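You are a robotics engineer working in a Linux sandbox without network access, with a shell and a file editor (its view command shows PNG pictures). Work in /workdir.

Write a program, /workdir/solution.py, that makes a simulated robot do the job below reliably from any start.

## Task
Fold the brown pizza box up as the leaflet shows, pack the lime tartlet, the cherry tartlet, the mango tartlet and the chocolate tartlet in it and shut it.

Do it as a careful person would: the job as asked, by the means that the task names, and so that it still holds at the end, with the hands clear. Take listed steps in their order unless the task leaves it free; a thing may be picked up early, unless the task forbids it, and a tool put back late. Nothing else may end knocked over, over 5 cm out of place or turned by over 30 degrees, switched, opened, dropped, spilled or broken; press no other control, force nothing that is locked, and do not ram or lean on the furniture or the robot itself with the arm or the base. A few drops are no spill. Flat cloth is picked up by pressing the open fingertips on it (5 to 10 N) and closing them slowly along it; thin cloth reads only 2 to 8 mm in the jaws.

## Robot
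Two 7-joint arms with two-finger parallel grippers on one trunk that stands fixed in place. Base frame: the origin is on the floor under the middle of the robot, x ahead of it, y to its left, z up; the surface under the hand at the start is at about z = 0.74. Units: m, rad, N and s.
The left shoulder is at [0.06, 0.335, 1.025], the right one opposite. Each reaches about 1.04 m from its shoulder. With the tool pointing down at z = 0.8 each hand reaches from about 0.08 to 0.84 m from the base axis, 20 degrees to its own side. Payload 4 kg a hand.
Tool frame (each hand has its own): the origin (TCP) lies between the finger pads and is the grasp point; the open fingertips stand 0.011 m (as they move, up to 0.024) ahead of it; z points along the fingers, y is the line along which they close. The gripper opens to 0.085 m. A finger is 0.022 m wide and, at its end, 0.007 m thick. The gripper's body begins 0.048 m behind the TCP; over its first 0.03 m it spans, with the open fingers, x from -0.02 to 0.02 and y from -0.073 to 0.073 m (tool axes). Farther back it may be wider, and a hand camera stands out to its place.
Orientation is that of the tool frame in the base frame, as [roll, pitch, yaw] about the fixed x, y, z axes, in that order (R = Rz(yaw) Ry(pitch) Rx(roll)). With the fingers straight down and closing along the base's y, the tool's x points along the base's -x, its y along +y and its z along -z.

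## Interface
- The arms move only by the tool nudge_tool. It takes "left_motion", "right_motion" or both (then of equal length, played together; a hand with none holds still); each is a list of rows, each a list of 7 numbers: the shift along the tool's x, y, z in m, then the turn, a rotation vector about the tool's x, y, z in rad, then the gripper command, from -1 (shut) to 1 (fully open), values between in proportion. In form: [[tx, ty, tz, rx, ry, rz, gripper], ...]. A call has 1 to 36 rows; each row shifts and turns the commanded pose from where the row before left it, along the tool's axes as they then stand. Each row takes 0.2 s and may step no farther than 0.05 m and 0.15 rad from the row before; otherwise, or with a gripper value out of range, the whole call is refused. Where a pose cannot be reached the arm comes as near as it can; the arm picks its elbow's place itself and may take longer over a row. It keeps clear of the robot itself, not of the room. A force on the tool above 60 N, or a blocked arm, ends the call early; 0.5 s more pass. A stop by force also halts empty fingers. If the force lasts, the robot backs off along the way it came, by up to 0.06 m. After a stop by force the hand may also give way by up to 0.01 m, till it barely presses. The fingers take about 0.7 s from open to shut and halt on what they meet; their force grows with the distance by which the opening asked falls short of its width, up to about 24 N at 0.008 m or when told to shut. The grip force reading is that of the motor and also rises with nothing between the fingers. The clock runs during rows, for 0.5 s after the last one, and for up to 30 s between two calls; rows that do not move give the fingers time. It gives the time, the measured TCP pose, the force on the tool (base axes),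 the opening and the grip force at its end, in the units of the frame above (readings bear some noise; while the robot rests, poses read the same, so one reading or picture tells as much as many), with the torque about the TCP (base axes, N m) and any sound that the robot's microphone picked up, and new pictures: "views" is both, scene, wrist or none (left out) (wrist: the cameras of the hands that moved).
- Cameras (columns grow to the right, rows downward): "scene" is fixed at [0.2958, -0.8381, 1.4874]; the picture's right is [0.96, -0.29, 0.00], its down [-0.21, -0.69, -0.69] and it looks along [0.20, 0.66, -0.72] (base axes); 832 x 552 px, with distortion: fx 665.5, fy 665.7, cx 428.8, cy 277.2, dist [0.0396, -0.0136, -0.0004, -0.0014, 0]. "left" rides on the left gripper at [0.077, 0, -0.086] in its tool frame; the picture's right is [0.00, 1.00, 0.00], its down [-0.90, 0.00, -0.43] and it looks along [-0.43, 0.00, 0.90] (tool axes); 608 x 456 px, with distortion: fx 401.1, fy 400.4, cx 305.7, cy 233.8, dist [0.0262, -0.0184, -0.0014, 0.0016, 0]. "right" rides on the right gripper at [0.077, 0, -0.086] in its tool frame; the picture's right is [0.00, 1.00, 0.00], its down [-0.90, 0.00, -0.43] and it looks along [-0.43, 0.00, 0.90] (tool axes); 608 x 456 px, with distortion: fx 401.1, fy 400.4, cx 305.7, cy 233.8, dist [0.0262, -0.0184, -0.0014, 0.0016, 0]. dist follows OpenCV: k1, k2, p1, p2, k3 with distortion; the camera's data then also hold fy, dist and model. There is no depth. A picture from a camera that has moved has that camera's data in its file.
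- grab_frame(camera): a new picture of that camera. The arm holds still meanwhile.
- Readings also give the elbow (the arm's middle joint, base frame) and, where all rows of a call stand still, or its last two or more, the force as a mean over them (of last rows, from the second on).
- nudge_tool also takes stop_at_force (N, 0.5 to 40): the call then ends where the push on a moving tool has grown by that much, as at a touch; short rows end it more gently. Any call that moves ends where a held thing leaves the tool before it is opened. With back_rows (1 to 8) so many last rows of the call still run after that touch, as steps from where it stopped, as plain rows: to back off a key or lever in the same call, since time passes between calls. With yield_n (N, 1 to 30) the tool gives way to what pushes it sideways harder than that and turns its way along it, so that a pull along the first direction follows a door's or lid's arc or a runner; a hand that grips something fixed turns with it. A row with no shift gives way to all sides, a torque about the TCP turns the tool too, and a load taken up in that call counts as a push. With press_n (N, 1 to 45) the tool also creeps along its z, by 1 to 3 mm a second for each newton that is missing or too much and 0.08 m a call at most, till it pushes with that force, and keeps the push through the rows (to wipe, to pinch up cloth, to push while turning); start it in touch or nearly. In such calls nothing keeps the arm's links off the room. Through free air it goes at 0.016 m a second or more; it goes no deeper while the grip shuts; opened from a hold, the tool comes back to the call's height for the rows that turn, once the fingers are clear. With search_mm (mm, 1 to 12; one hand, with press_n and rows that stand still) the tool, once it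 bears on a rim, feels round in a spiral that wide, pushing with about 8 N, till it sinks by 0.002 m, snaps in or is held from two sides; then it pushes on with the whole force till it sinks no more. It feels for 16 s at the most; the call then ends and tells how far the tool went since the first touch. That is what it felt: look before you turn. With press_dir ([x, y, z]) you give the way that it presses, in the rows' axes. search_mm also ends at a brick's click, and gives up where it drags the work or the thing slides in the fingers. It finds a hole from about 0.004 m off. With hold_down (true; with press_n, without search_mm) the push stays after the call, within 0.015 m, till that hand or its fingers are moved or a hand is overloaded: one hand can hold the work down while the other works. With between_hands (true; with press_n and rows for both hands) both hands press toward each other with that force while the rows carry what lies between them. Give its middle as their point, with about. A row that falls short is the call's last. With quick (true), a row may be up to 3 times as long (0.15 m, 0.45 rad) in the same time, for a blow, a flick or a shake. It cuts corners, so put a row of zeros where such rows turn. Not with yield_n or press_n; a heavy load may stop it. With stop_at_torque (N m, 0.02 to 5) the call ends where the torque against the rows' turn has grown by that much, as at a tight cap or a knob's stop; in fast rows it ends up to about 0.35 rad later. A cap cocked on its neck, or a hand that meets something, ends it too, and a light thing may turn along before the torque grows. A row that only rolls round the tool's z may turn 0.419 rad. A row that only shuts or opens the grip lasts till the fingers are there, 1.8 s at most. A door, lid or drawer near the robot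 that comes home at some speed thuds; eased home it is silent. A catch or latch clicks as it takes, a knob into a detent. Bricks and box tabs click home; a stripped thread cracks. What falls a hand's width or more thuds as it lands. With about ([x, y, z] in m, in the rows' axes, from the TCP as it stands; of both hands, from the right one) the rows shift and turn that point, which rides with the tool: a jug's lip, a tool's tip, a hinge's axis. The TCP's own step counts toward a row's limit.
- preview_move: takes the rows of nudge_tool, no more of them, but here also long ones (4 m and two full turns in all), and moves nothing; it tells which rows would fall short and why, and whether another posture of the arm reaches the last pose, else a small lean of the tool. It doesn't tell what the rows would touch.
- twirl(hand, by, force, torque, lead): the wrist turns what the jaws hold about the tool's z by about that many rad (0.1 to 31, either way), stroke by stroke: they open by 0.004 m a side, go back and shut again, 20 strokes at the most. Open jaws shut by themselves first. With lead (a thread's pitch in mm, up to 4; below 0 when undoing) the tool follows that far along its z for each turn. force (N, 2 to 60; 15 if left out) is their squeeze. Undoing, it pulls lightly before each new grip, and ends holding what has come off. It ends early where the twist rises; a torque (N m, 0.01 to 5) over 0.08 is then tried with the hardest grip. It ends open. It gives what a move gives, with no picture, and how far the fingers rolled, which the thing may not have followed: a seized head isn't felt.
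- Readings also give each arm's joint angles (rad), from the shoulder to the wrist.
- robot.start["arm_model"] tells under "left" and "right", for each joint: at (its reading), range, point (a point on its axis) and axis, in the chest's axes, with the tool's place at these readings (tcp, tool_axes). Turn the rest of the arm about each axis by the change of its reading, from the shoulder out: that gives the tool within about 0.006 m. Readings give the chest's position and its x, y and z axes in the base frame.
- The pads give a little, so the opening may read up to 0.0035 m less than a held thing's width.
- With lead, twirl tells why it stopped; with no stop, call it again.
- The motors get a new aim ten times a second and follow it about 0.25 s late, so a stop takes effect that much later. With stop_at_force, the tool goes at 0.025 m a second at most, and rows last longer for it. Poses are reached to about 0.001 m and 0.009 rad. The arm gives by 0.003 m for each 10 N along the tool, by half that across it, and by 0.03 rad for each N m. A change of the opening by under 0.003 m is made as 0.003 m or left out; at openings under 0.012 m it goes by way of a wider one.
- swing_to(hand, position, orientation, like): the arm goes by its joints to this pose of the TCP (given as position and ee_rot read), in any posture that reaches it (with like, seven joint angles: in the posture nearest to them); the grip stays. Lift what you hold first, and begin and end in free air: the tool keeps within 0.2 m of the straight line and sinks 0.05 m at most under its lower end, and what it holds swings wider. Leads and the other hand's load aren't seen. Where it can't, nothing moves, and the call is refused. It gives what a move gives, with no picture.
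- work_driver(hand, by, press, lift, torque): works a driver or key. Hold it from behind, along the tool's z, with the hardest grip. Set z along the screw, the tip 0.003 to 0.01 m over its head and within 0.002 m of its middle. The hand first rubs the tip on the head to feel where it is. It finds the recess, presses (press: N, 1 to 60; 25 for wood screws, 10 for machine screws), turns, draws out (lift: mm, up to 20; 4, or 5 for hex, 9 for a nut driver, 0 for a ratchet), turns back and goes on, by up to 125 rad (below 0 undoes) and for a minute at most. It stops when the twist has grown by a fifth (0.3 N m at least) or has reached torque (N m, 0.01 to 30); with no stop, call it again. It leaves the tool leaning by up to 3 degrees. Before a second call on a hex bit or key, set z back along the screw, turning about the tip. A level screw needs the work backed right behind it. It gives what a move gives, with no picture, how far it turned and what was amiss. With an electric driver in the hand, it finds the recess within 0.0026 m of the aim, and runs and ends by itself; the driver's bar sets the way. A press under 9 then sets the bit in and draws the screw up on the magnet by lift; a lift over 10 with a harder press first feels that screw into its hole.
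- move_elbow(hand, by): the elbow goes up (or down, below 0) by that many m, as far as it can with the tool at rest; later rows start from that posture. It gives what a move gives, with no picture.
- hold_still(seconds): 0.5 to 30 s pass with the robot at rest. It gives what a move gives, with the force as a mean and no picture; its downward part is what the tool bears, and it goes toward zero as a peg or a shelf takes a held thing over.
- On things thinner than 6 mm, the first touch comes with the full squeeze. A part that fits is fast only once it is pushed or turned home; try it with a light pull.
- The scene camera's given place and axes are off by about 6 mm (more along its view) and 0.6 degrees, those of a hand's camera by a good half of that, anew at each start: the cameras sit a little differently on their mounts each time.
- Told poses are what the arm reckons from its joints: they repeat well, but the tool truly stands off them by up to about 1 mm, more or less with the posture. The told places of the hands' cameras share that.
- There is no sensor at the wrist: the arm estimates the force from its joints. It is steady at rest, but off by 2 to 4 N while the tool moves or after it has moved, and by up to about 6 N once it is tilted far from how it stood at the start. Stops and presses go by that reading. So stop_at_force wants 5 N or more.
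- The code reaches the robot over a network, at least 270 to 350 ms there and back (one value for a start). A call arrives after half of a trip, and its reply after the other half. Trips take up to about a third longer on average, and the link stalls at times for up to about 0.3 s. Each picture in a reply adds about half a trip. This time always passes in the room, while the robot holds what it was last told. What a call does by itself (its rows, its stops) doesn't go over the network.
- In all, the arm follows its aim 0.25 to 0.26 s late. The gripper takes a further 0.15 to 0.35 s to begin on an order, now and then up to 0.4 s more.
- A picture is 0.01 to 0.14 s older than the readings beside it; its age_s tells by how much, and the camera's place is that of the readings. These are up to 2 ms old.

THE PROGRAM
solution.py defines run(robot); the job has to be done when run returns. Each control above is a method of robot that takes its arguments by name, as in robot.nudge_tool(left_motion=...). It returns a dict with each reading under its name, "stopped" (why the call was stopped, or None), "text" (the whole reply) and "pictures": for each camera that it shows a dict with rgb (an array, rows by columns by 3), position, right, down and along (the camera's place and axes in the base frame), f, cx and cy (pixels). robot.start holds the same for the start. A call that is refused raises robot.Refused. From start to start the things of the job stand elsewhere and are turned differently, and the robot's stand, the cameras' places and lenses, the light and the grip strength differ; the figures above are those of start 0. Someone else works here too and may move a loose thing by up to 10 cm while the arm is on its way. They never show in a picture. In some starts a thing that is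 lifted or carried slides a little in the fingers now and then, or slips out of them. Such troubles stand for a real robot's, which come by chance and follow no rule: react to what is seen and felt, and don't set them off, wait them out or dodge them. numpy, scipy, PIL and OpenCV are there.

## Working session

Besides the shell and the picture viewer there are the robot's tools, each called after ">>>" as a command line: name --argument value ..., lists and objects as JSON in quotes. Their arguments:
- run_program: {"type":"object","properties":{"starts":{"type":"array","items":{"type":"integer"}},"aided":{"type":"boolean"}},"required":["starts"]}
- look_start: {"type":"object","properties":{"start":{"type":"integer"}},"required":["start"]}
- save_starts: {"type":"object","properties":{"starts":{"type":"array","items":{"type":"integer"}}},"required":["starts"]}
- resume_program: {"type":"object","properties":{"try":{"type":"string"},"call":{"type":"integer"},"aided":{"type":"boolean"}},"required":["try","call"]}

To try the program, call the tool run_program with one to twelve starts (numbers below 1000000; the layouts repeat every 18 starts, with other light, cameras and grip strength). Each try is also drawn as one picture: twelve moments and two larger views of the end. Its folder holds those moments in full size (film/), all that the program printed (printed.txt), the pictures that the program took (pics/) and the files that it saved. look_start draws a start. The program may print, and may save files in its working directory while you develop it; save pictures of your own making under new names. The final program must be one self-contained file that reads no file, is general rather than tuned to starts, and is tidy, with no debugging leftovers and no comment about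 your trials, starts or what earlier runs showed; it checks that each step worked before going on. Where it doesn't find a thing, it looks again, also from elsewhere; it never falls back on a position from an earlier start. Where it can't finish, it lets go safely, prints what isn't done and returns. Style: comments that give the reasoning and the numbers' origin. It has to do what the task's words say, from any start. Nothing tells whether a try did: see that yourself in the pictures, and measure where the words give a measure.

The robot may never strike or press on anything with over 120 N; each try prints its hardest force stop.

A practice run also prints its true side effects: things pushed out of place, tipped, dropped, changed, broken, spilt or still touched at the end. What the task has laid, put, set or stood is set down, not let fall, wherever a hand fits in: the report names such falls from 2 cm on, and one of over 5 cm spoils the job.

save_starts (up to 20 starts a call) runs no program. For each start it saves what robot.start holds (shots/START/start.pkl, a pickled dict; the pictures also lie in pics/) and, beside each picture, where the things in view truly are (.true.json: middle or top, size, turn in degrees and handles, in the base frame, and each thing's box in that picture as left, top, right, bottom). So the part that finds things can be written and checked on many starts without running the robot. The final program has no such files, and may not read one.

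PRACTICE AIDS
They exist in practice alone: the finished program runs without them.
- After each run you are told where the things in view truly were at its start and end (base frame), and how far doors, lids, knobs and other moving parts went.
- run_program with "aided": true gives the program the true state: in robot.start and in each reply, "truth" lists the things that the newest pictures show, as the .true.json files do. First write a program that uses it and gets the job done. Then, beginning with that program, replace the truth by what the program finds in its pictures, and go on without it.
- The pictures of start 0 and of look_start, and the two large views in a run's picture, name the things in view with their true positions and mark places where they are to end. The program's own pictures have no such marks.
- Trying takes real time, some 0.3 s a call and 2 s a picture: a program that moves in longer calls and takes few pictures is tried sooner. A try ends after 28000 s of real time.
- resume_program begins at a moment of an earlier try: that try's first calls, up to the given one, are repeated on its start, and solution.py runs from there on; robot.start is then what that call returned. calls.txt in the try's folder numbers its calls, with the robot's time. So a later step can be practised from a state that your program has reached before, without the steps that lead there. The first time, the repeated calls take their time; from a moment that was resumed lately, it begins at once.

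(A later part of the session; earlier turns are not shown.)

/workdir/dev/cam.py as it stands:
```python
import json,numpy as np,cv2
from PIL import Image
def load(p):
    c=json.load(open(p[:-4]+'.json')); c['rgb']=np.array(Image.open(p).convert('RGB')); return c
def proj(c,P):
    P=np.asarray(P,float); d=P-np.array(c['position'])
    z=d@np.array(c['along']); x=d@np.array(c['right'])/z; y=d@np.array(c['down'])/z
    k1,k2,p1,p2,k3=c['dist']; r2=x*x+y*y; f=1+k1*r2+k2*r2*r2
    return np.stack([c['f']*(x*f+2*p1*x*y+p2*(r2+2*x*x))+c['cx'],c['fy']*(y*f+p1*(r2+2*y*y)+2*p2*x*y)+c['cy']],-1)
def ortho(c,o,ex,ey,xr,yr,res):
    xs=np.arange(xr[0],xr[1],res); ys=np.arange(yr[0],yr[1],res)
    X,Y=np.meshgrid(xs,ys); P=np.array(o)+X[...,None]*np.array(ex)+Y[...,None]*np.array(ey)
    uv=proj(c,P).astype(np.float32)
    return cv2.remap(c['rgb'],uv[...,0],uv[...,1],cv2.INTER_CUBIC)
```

```bash
cd /workdir; ls dev; wc -l dev/lib1.py dev/f1.py dev/f2.py dev/kin.py dev/cam.py
```

```text
arms.py
b.sh
cam.py
e1.py
e10.py
e11.py
e12.py
e13.py
e14.py
e15.py
e16.py
e17.py
e18.py
e19.py
e2.py
e20.py
e21.py
e22.py
e23.py
e24.py
e25.py
e26.py
e27.py
e28.py
e29.py
e3.py
e30.py
e31.py
e4.py
e5.py
e6.py
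e7.py
e8.py
e9.py
f1.py
f2.py
fitc.py
fitc2.py
kin.py
lay.py
lib0.py
lib1.py
mont.py
tips.py
  119 dev/lib1.py
   91 dev/f1.py
   72 dev/f2.py
   27 dev/kin.py
   14 dev/cam.py
  323 total
```

```bash
cd /workdir; cat dev/lib1.py; cat dev/b.sh; cat dev/arms.py 2>/dev/null | head -50
```

```text
import numpy as np, cv2, json
from scipy.spatial.transform import Rotation as Rot
np.set_printoptions(precision=1, suppress=True, linewidth=160)
STATE=None
A=lambda *v: np.array(v,float)
def unit(v):
    v=np.asarray(v,float); return v/np.linalg.norm(v)
def frame(z, x):
    z=unit(z); x=np.asarray(x,float); x=unit(x-z*(x@z))
    return np.column_stack([x,np.cross(z,x),z])
def rot(axis,deg): return Rot.from_rotvec(unit(axis)*np.radians(deg)).as_matrix()
sind=lambda a: np.sin(np.radians(a)); cosd=lambda a: np.cos(np.radians(a))
X,Y,Z=np.eye(3)
DOWN=frame(-Z,-X); Z0=0.74
def tip_ahead(gap): return np.interp(gap,[0,12,25,40,55.6,71,85],[23.8,24.4,23.8,22.3,19.8,15.8,10.7])
def rodr(a,t):
    K=np.array([[0,-a[2],a[1]],[a[2],0,-a[0]],[-a[1],a[0],0]]); return np.eye(3)+np.sin(t)*K+(1-np.cos(t))*K@K
class Arm:
    def __init__(s,start,h):
        m=start['arm_model'][h]; s.at=np.array(m['at']); s.lim=np.array(m['range'])
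        C=np.array(start['chest position']); s.pt=np.array(m['point'])+C; s.ax=np.array(m['axis']); s.ax/=np.linalg.norm(s.ax,axis=1)[:,None]
        s.tcp=np.array(m['tcp'])+C; s.R0=Rot.from_matrix(np.array(m['tool_axes']).T).as_matrix()
    def fk(s,q):
        R=np.eye(3); t=np.zeros(3); P=[];AX=[]
        for p,a,d in zip(s.pt,s.ax,q-s.at):
            P.append(R@p+t); AX.append(R@a); Q=rodr(a,d); t=t+R@(p-Q@p); R=R@Q
        return R@s.tcp+t,R@s.R0,np.array(P),np.array(AX)
    def give(s,q,F,at=0.024):
        c,R,P,AX=s.fk(np.array(q)); J=np.vstack([np.cross(AX,c-P).T,AX.T]); z=R[:,2]; M=np.cross(z*at,F)
        e=J@(np.array([1,1,1,1,2,2,2])*1e-3*(J.T@np.r_[F,M]))
        return e[:3]+0.00015*(F+z*(z@F)), e[3:]+0.015*M
class Quit(Exception): pass
class W:
    """tip (box mm), z dir, camera dir, gap mm, force exerted (box axes)"""
    def __init__(s,tip=None,z=None,x=None,gap=None,f=None,n=None): s.tip,s.z,s.x,s.gap,s.f,s.n=tip,z,x,gap,f,n
class Bot:
    def __init__(s,robot,B=None):
        s.r=robot; s.last=robot.start; s.cmd={}; s.g={}; s.w={}; s.calls=0
        s.arm={h:Arm(robot.start,h) for h in ('left','right')} if 'arm_model' in robot.start else {h:Arm(ARMS,h) for h in ('left','right')}
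        s.B=B
        for h in ('left','right'):
            s.cmd[h]=s.pose(h); s.g[h]=s.last[h+'_finger_gap']*1000
            if s.g[h]<2: s.g[h]=0
        if STATE:
            s.calls=STATE['call']; s.g=STATE['g']; s.B=Box({'box':STATE['box']})
            s.cmd={h:(np.array(p),np.array(R)) for h,(p,R) in STATE['cmd'].items()}
    def save(s):
        open('state.jsonl','a').write(json.dumps({'t':s.last['time_s'],'g':{h:float(v) for h,v in s.g.items()},'box':s.B.T,'cmd':{h:[p.tolist(),R.tolist()] for h,(p,R) in s.cmd.items()},'q':{h:list(s.last[h+'_joint angles']) for h in s.cmd}})+'\n')
    def pose(s,h):
        return np.array(s.last[h+'_position']), Rot.from_euler('xyz',s.last[h+'_ee_rot']).as_matrix()
    def tip(s,h):
        p,R=s.pose(h); return s.B.inv(p+R[:,2]*tip_ahead(s.last[h+'_finger_gap']*1000)/1000)
    def force(s,h): return -s.B.R.T@np.array(s.last[h+'_ft_force'])
    def path(s,h,wps,step,turn):
        p,R=s.cmd[h]; g=s.g[h]; out=[]; B=s.B
        tip,Q0,f=s.w.get(h) or (B.inv(p+R[:,2]*tip_ahead(g)/1000),B.R.T@R,None)
        for w in wps:
            if w.gap is not None: g=w.gap
            if w.tip is not None: tip=np.asarray(w.tip,float); f=None
            if w.z is not None or w.x is not None: Q0=frame(w.z if w.z is not None else Q0[:,2],w.x if w.x is not None else Q0[:,0])
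            if w.f is not None: f=w.f
            Q=B.R@Q0; q=B(*tip)-Q[:,2]*tip_ahead(g)/1000
            if f is not None:
                dp,dr=s.arm[h].give(s.last[h+'_joint angles'],B.R@np.asarray(f,float)); q=q+dp; Q=Rot.from_rotvec(dr).as_matrix()@Q
            rv=Rot.from_matrix(R.T@Q).as_rotvec()
            n=max(w.n or 1,int(np.ceil(max(np.linalg.norm(q-p)/step,np.linalg.norm(rv)/turn))))
            for i in range(1,n+1): out.append((p+(q-p)*i/n,R@Rot.from_rotvec(rv*i/n).as_matrix(),g))
            p,R=q,Q
        s.w[h]=(tip,Q0,f)
        return out
    def go(s,left=None,right=None,step=0.03,turn=0.13,views='none',**kw):
        P={h:s.path(h,w,step,turn) for h,w in (('left',left),('right',right)) if w is not None}
        n=max(len(v) for v in P.values())
        for h in P: P[h]+= [P[h][-1]]*(n-len(P[h]))
        for a in range(0,n,36):
            args={}
            for h in P:
                p,R=s.cmd[h]; rows=[]
                for q,Q,g in P[h][a:a+36]:
                    rows.append([*map(float,R.T@(q-p)),*map(float,Rot.from_matrix(R.T@Q).as_rotvec()),float(np.clip(g/42.5-1,-1,1))]); p,R=q,Q
                args[h+'_motion']=rows; s.cmd[h]=(p,R); s.g[h]=g
            if a+36>=n and views!='none': args['views']=views
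            s.last=s.r.nudge_tool(**args,**kw); s.calls+=1
            for ln in s.last['text'].split('\n'):
                if any(k in ln for k in('out of reach','sound','heard','clear of','click','itself')):
                    print('  !!',ln[:200])
                    for h in P:
                        if ln.startswith(h+' hand out'): raise Quit
            if s.last['stopped'] or kw.get('press_n'):
                if s.last['stopped']: print('  STOP',s.last['stopped'][:70])
                for h in P: s.cmd[h]=s.pose(h); s.w.pop(h,None)
            s.save()
            if s.last['stopped']:
                if 'passed its limit' in s.last['stopped']: s.rep('limit'); raise Quit
                break
        return s.last
    def look(s,cam='scene'):
        s.calls+=1; r=s.r.grab_frame(camera=cam); s.T=truth(r); return r
    def rep(s,tag='',cam='scene',keys=None,hands='lr'):
        o=f'[{s.calls}] {tag}'
        for h in ('left','right'):
            if h[0] in hands: o+=f" |{h[0]} {s.tip(h)} F{s.force(h)}"
        if cam:
            s.look(cam); T=s.T
            o+=' '+' '.join(f"{''.join(x[0] for x in k.split()) if ' ' in k else k}={v['now']}" for k,v in T.items() if 'now' in v and (abs(v['now'])>1.5 if keys is None else k in keys))
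            if 'box' in T: o+=f" box{s.B.inv(T['box']['centre'])[:2]} {T['box']['yaw']}"
        print(o)
def truth(res):
    t=res.get('truth') or []
    if isinstance(t,dict): t=t.get('things',t)
    return {x['name'].replace('brown pizza box','').strip() or 'box':x for x in t}
class Box:
    def __init__(s,T):
        s.T={k:T['box'][k] for k in('centre','yaw')}; s.c=np.array(T['box']['centre']); s.c[2]=Z0; s.R=rot(Z,T['box']['yaw'])
    def __call__(s,x,y,z): return s.c+s.R@np.array([x,y,z])/1000
    def inv(s,p): return s.R.T@(np.asarray(p)-s.c)*1000
def run(robot):
    try: main(robot)
    except Quit: print('quit')
#!/bin/bash
cd /workdir; cat dev/lib1.py dev/arms.py dev/f1.py dev/f2.py dev/$1.py > solution.py
if [ -n "$2" ]; then python3 - $2 $3 >> solution.py <<'P'
import sys,json
d='runs/'+sys.argv[1]; t=[float(l.split()[1]) for l in open(d+'/calls.txt') if l.split()[0]==sys.argv[2]][0]
s=[x for x in map(json.loads,open(d+'/state.jsonl')) if x['t']<=t+0.3][-1]; s['call']=int(sys.argv[2]); print('STATE='+repr(s))
P
fi
ARMS={"arm_model": {"left": {"at": [-0.00681, 0.34226, -0.66881, 1.45892, 0.21241, 1.41407, 2.47645], "range": [[-3.05433, 3.05433], [-2.19911, 2.19911], [-3.05433, 3.05433], [0.03491, 2.53073], [-3.05433, 3.05433], [-2.04204, 2.04204], [-3.05433, 3.05433]], "point": [[0.06, 0.33, -0.1284], [0.06, 0.3354, 0.0], [0.1305, 0.3422, 0.1982], [0.1975, 0.3377, 0.3977], [0.3556, 0.2054, 0.3664], [0.4377, 0.1405, 0.3498], [0.4375, 0.1404, 0.1823]], "axis": [[0.0, 0.0, -1.0], [-0.0069, 1.0, 0.0], [0.3357, 0.0023, 0.942], [0.5786, 0.7886, -0.2081], [0.7762, -0.6108, -0.1566], [0.6184, 0.7859, 0.0], [-0.0003, 0.0003, -1.0]], "slides": [False, False, False, False, False, False, False], "tcp": [0.4375, 0.1405, 0.0403], "tool_axes": [[-1.0, 0.0015, 0.0003], [0.0015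, 1.0, 0.0003], [-0.0003, 0.0003, -1.0]]}, "right": {"at": [-0.35133, 0.5805, -0.98751, 1.53589, 0.49585, 1.29521, 2.44433], "range": [[-3.05433, 3.05433], [-2.19911, 2.19911], [-3.05433, 3.05433], [0.03491, 2.53073], [-3.05433, 3.05433], [-2.04204, 2.04204], [-3.05433, 3.05433]], "point": [[0.06, -0.33, -0.1284], [0.0582, -0.335, 0.0], [0.1643, -0.3807, 0.1759], [0.2697, -0.4156, 0.3548], [0.4203, -0.2819, 0.3008], [0.4983, -0.2163, 0.2719], [0.4981, -0.2162, 0.1045]], "axis": [[0.0, 0.0, 1.0], [0.3441, 0.9389, 0.0], [-0.515, 0.1887, -0.8362], [-0.4658, 0.7573, 0.4578], [-0.7371, -0.6183, 0.2727], [-0.6426, 0.7662, 0.0], [0.0005, 0.0004, 1.0]], "slides": [False, False, False, False, False, False, False], "tcp": [0.498, -0.2163, -0.0376], "tool_axes": [[-1.0, -0.0006, 0.0005], [-0.0006, 1.0, -0.0004], [-0.0005, -0.0004, -1.0]]}}, "chest position": [-0.0001, 0.0, 1.0249]}
```

```bash
cd /workdir; cat dev/f1.py; cat dev/f2.py
```

```text
class Hinge:
    def __init__(s,H,u,L): s.H=np.asarray(H,float); s.u=np.asarray(u,float); s.L=L
    def rad(s,t): return cosd(t)*s.u+sind(t)*Z
    def tan(s,t): return -sind(t)*s.u+cosd(t)*Z
    def at(s,t,lam,d,cam,f=None,n=None,off=0):
        z=-Z*cosd(lam)-s.u*sind(lam); nn=-s.u*cosd(lam)+Z*sind(lam)
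        C=s.H+s.L*s.rad(t)-1.3*s.tan(t)+off*s.u
        E=C+d*z if t+lam<90 else C-d*s.rad(t)
        return W(E-11*nn,z,cam,0,f,n)
def hold_path(at,lean,cam,f):
    z=unit(-Z-lean); R=frame(z,cam); up=11*abs(R[2,0])+5*abs(R[2,1])
    return [W(A(*at,90),z,cam,0),W(A(*at,2.6+up+8))],[W(A(*at,2.6+up),n=2),W(f=f,n=3)]
def clear(b,*hands,z=100):
    b.go(**{h:[W(A(*b.tip(h)[:2],b.tip(h)[2]+3),n=2),W(A(*b.tip(h)[:2],z))] for h in hands})
def lift(b,p,h,hg,cam,hold,N=21,Ty=6,rises=(3,25)):
    u=hg.u; deg=lambda mm: np.degrees(np.arcsin(mm/hg.L))
    def f(t): return -N*np.interp(t,[15,35],[1,0.8])*hg.rad(t)+Ty*min(1,0.13+0.095*t)*hg.tan(t)
    s=hg.at(0,0,0,cam,off=7)
    b.go(**{h:hold[0],p:[W(s.tip+90*Z,s.z,cam,0),W(s.tip+8*Z)]})
    b.go(**{h:hold[1],p:[hg.at(0,0,0,cam,-4*Z,3,off=5)]})
    for rise in rises:
        b.go(**{p:[hg.at(0,0,0,cam,-4*Z,2,off=3),W(n=2),hg.at(0,0,0,cam,-4*Z),W(f=-N*u-3*Z,n=3),W(n=2)]})
        d=(b.tip(p)-hg.at(0,0,0,cam).tip)@u; hg.H=hg.H+d*u; print('  edge',round(d,1),b.force(p))
        ts=deg(np.r_[0,0,np.arange(1,min(rise,6),1.0),np.arange(6,rise,2.0),rise])
        b.go(**{p:[hg.at(0,0,0,cam,-N*u-3*Z,2)]+[hg.at(t,0,0,cam,f(t)) for t in ts]}); print('  up',b.tip(p),b.force(p))
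        t=0.35*ts[-1]
        b.go(**{p:[hg.at(x,0,0,cam,-0.7*N*hg.rad(x)) for x in np.linspace(ts[-1],t,5)[1:]]+[hg.at(t,0,0,cam,None,3,off=4)]})
def crease(b,p,hg,cam,top,ears=0.6,lam=12,Ty=6,t0=12,N=13,dwell=8,back=None):
    L=lambda t: np.interp(t,[50,top],[0,lam]); d0=hg.L*sind(t0)-1.5; D=lambda t: np.interp(t,[t0,50,70],[d0,12,9])
    def f(t):
        T=Ty*min(1,0.2+(t-t0)/25); n=min(N,1.1*Ty/max(sind(t),0.01))
        return -n*hg.u+Z*(T-n*sind(t))/cosd(t) if t<40 else (-hg.u*Ty/sind(t) if t<90 else (T+ears*max(0,t-131))*hg.tan(t))
    b.go(**{p:[hg.at(t0,0,d0,cam,None,2,off=4),W(n=2),hg.at(t0,0,d0,cam,f(t0),3)]+[hg.at(t,L(t),D(t),cam,f(t)) for t in [*np.arange(t0,45,3),*np.arange(48,top-3,6),top-3,top-3,top-3]]})
    if not dwell: return
    aim=top-3
    for k in range(3):
        e=b.tip(p)+11*(-hg.u*cosd(lam)+Z*sind(lam))-hg.H; now=np.degrees(np.arctan2(e[2],e@hg.u)+1.3/np.hypot(e[2],e@hg.u)); print('  now',round(now,1))
        if now>top-1: break
        aim+=top-now; b.go(**{p:[hg.at(aim,lam,9,cam,f(top),2),W(n=2)]})
    b.r.hold_still(seconds=dwell); b.calls+=1; b.rep('top',hands=p[0])
    b.go(**{p:[hg.at(t,L(t),9,cam,Ty*hg.tan(t)*max(0,(t/top-0.6)/0.4)) for t in np.arange(top,0.6*top-15,-8)]})
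def ear(b,p,sx,sy,top,side=86):
    # ear frame: hinge foot H, e = along the straight ear, n = inward normal of the side
    H=A(sx*(91.4+22*cosd(side)),sy*93.3,0); e=sy*Y; n=-sx*X
    def at(t,r,z=6.5):
        d=cosd(t)*e+sind(t)*n; m=-sind(t)*e+cosd(t)*n
        corner=A(11*np.sign(m[0]),9*np.sign(m[1]),0)
        soft=A(11*np.clip(m[0]*4,-1,1),9*np.clip(m[1]*4,-1,1),0)
        return W(H+r*d-1.3*m-soft+z*Z,-Z,-X,0)
    s=at(-42,36)
    b.go(**{p:[W(s.tip+70*Z,-Z,-X,0),s]+[at(t,36) for t in [*np.arange(-30,top,10),top]]})
    b.r.hold_still(seconds=4); b.calls+=1; 
    w=[at(t,36) for t in np.arange(top,0.6*top-20,-12)]
    b.go(**{p:w+[W(w[-1].tip+70*Z)]})
def tray(b,F,L):
    for s,p,h in ((-1,F,L),(1,F,L)):
        hg=Hinge(A(s*91.4,0,1.3),s*X,43.3)
        if s>0: b.go(**{h:[W(A(40,170,100),-Z)]}); b.go(**{p:[W(A(-90,-60,100),-Z),W(A(150,-60,100)),W(A(153,0,90))]})
        lift(b,p,h,hg,-X,hold_path((-s*40,0),-s*(0.42 if s>0 else 0.15)*X,-X,A(s*8,0,-36)))
        crease(b,p,hg,-X,145); clear(b,p,h); b.rep('side',hands='')
    for sy,p,h,at in ((-1,F,L,(0,130)),(1,L,F,(0,-120))):
        hp=hold_path(at,-sy*0.3*Y,-X,-15*Z)
        b.go(**{h:hp[0]+hp[1],p:[W(A(0,sy*130,100),-Z,-X)]})
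        for sx in (-1,1): ear(b,p,sx,sy,146)
        clear(b,h); b.rep('ears',hands='')

def front_up(b,F,L):
    hg=Hinge(A(0,-96.6,1.3),-Y,91.4)
    b.go(**{L:[W(A(0,60,100),-Z)],F:[W(A(0,-195,100),-Z,Y)]})
    lift(b,F,L,hg,Y,hold_path((0,80),0.6*Y,-X,A(0,-4,-36)),N=12,Ty=3,rises=(3,40))
    crease(b,F,hg,Y,100,lam=0,Ty=3,t0=8,N=8,dwell=0); b.rep('up')
def wallpt(al,r):
    wt=np.interp(al,[0,90,130,150,165,180],[0,66,88,93,85,70])
    return A(-96.6,44.2)+6.9*A(sind(wt),cosd(wt))+r*A(sind(al),cosd(al))+1.3*A(-cosd(al),sind(al))
def front_over(b,F,L):
    K=['inner wall','wall top','front wall','left side','left front ear','right front ear']
    def at(al,r,f=None,n=2):
        c=wallpt(al,r); lean=np.interp(al,[120,160],[0,0.1])
        return W(A(0,c[0]+np.interp(al,[70,90],[-11,11]),c[1]-11*lean),-Z-lean*Y,Y,0,220/(r+3)*A(0,cosd(al),-sind(al)) if f is None else A(0,*f),n)
    def go(tag,*w,hold=None):
        b.go(**{F:list(w)},**({L:[W(f=A(0,*hold),n=sum(x.n for x in w))]} if hold else {}),views='wrist'); b.rep(tag,hands=F[0],keys=K)
    go('70',*[at(a,36) for a in (30,40,50,60,70)],hold=(-3,-38))
    go('100',at(80,35),at(90,33),at(100,33),hold=(0,-38))
    go('130',at(110,33),at(120,34),at(130,35))
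    go('155',at(140,36),at(148,37),at(155,38),hold=(5,-46))
    go('165',at(160,38,(-14,-1)),at(165,38,(-22,0),3),hold=(12,-50))
    go('175',at(170,38,(-26,1),3),at(175,38,(-28,2),3),hold=(17,-50))
    go('180',at(180,38,(-28,0),4),W(n=2))
    t=b.tip(F)
    go('down',W(t-2*Z,f=A(0,-26,-14),n=4))
    go('off',W(t+A(0,2,0),n=4),W(t+A(0,12,3),n=3),W(t+A(0,25,30),n=3),W(t+A(0,25,70),n=2),hold=(0,-30))
def wings(b,P,H,y=243,top=156):
    for s in (-1,1):
        hg=Hinge(A(s*87,y,1.3),s*X,35.5)
        if s>0: b.go(**{H:[W(A(40,y-170,110),-Z)]}); b.go(**{P:[W(A(-90,y+60,100),-Z),W(A(140,y+60,100)),W(A(143,y,90))]})
        lift(b,P,H,hg,-X,hold_path((-s*40,y),-s*(0.42 if s>0 else 0.15)*X,-X,A(s*8,0,-36)),rises=(3,20))
        crease(b,P,hg,-X,top,ears=0); clear(b,P,H); b.rep('wing',hands='',keys=LK)
LK=['left lid wing','right lid wing','lid flap','lid','back wall','left back ear','right back ear']
def flap(b,P,H,top=118):
    hg=Hinge(A(0,322.7,1.3),Y,35)
    b.go(**{H:[W(A(0,165,100),-Z)],P:[W(A(100,375,100),-Z),W(A(0,375,100),-Z,-Y)]})
    lift(b,P,H,hg,-Y,hold_path((0,175),-0.4*Y,-X,A(0,8,-36)),rises=(3,20))
    crease(b,P,hg,-Y,top,ears=0); clear(b,P,H); b.rep('flap',hands='',keys=LK)
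def recrease(b,p,hg,cam,t0,top,lam=12,Ty=5,dwell=8):
    L=lambda t: np.interp(t,[50,top],[0,lam]); s=hg.at(t0,0,9,cam,off=5)
    b.go(**{p:[W(s.tip+60*Z,s.z,cam,0),s]+[hg.at(t,L(t),9,cam,Ty*hg.tan(t)*min(1,(t-t0)/40)) for t in [*np.arange(t0,top,6),top,top,top]]})
    b.r.hold_still(seconds=dwell); b.calls+=1
    b.go(**{p:[hg.at(t,L(t),9,cam,Ty*hg.tan(t)*max(0,(t/top-0.6)/0.4)) for t in np.arange(top,0.6*top-15,-8)]})
def lidpt(bw,ld,u):
    return A(96.8,1.3)+43*A(cosd(bw),sind(bw))+u*A(cosd(bw+ld),sind(bw+ld))+1.3*A(sind(bw+ld),-cosd(bw+ld))
def onlid(bw,ld,u,lam,fn=None,ft=0,n=None):
    ph=bw+ld; z=A(0,-sind(lam),-cosd(lam)); nn=A(0,-cosd(lam),sind(lam)); div=ph+lam-90
    N=A(0,-sind(ph),cosd(ph)); T=A(0,cosd(ph),sind(ph))
    fn=220/(u+np.interp(bw,[80,90],[30,0])) if fn is None else fn
    return W(A(0,*lidpt(bw,ld,u))-np.interp(div,[0,35,80,100],[12.5,7,7,-7])*nn,z,-X,0,fn*(N+ft*T),n)
def lid_up(b,P,H,fa=65):
    hp=hold_path((0,-55),-0.45*Y,-X,A(0,0,-25))
    def at(ph,r=14,gap=0,pull=3):
        bw=ph/2; a=A(0,cosd(ph+fa),sind(ph+fa))
        c=A(0,*lidpt(bw,ph-bw,182.9))+1.3*A(0,-sind(ph),cosd(ph))
        return W(c+r*a,-a,-X,gap,pull*A(0,cosd(ph),sind(ph))+1.2*min(1,ph/25)*A(0,-sind(ph),cosd(ph)))
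    b.go(**{H:[W(A(0,-60,110),-Z)]+hp[0],P:[at(0,100,26,0),at(0,45,26,0)]})
    b.go(**{H:hp[1],P:[at(0,14,26,0),W(gap=0,n=6)]}); b.rep('pinch',keys=LK,hands=P[0])
    b.go(**{P:[at(t) for t in (0,1,*range(4,65,4))]}); b.rep('top',keys=LK,hands=P[0])
    b.r.hold_still(seconds=4); b.calls+=1
    b.go(**{P:[at(t,pull=0) for t in range(60,23,-4)]+[W(gap=26,n=5),at(24,55,26,0)]}); b.rep('rest',keys=LK,hands=P[0])
    def under(ph,d,lam=48,off=0):
        z=A(0,-sind(lam),-cosd(lam)); nn=A(0,-cosd(lam),sind(lam))
        return W(A(0,*lidpt(ph/2,ph/2,184.2))+d*z-12.5*nn+off*Y,z,-X,0)
    s=under(16,20,off=45)
    b.go(**{P:[W(s.tip+70*Z,s.z,-X,0),s]+[under(t,20) for t in range(16,41,6)]+[onlid(23,25,162,50),onlid(28,32,160,58),onlid(30,32,160,65),onlid(31,32,110,65),onlid(33,30,60,63),onlid(38,30,45,57)]},step=0.02); b.rep('70',keys=LK,hands=P[0])
    L=lambda t: np.interp(t,[40,90],[57,20])
    b.go(**{P:[onlid(t,30,45,L(t)) for t in range(45,91,5)]+[onlid(90,35,45,20,6,0.4,3)]},step=0.02); b.rep('120',keys=LK,hands=P[0])
    b.r.hold_still(seconds=6); b.calls+=1
    b.go(**{P:[onlid(t,np.interp(t,[45,90],[15,30]),45,L(t-12),0) for t in range(90,44,-5)]},step=0.02)
    t=b.tip(P); b.go(**{P:[W(t+A(0,100,40)),W(t+A(0,130,140))]}); b.rep('rest',keys=LK,hands='')
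def lower(b,P,H):
    z=-Z+0.75*Y
    b.go(**{H:[W(b.tip(H)+A(0,0,4),n=3),W(A(0,-60,100)),W(A(0,-99,80),z,-X,0),W(A(0,-99,47),n=4),W(f=A(0,3,-16),n=3)]})
    L=lambda t: np.interp(t,[50,90],[57,20]); s=onlid(44,16,45,57,0)
    b.go(**{P:[W(s.tip+A(0,100,40),s.z),s]+[onlid(t,np.interp(t,[50,90],[19,30]),45,L(t)) for t in range(50,91,5)]},step=0.02); b.rep('120',keys=LK)
    b.go(**{P:[onlid(90,t,45,20,None,0.2) for t in range(33,61,3)]}); b.rep('150',keys=LK)
    b.go(**{H:[W(A(0,-103,52),n=3),W(A(0,-140,70)),W(A(0,-150,110),-Z+0.36*Y,Y)]})
    b.go(**{P:[onlid(90,t,45,20) for t in (62,64,66,68)]}); b.rep('158',keys=LK)
def tuck(b,P,H,fa=65,top=100):
    def at(ph,fl,r=23,off=0,n=None):
        d=A(0,cosd(ph+fl),sind(ph+fl)); out=A(0,sind(ph+fl),-cosd(ph+fl))
        c=A(0,*lidpt(90,ph-90,182.9))+1.3*A(0,-sind(ph),cosd(ph))+r*d+(1.3+off)*out
        lam=20; return W(c-11*A(0,cosd(lam),sind(lam)),A(0,sind(lam),-cosd(lam)),Y,0,-out*np.interp(fl,[fa,100],[0,140/r]),n)
    b.go(**{H:[at(158,fa,off=15),at(158,fa,n=3)]}); b.rep('at',keys=LK)
    fs=np.linspace(fa,top-6,7)[1:]
    b.go(**{H:[at(158,f,n=2) for f in fs],P:[onlid(90,68,45,20,np.interp(f,[fa,102],[5,11]),0.3*(f-fa)/37,2) for f in fs]}); b.rep('in',keys=LK)
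    ps=np.linspace(158,165,4)[1:]
    b.go(**{H:[at(p,np.interp(p,[158,165],[top-6,top]),n=2) for p in ps],P:[onlid(90,p-90,45,20,11,0.3,2) for p in ps]}); b.rep('165',keys=LK)
    ps=np.linspace(165,170.6,4)[1:]
    b.go(**{H:[at(p,top,n=2) for p in ps],P:[onlid(90,p-90,45,20,11,0.3,2) for p in ps]}); b.rep('down',keys=LK)
    t=b.tip(H)
    b.go(**{H:[W(t+A(0,-6,2),n=4),W(t+A(0,-25,8),n=2),W(A(0,-120,100))],P:[onlid(90,81,45,20,8,0,6)]}); b.rep('away',keys=LK)
    b.go(**{H:[W(A(0,-68,100),-Z+0.2*Y),W(A(0,-68,80)),W(A(0,-68,47.5),n=10),W(f=-3*Z,n=3)]}); b.rep('press',keys=LK)
    b.go(**{P:[W(b.tip(P)+A(0,20,40),n=4),W(A(0,180,130))]})
    b.r.hold_still(seconds=4); b.calls+=1
    b.go(**{H:[W(A(0,-65,55),n=5),W(A(0,-200,200))]}); b.rep('off',keys=LK,hands='')
    for i in range(2): b.r.hold_still(seconds=20); b.calls+=1; b.rep('later',keys=LK,hands='')
```

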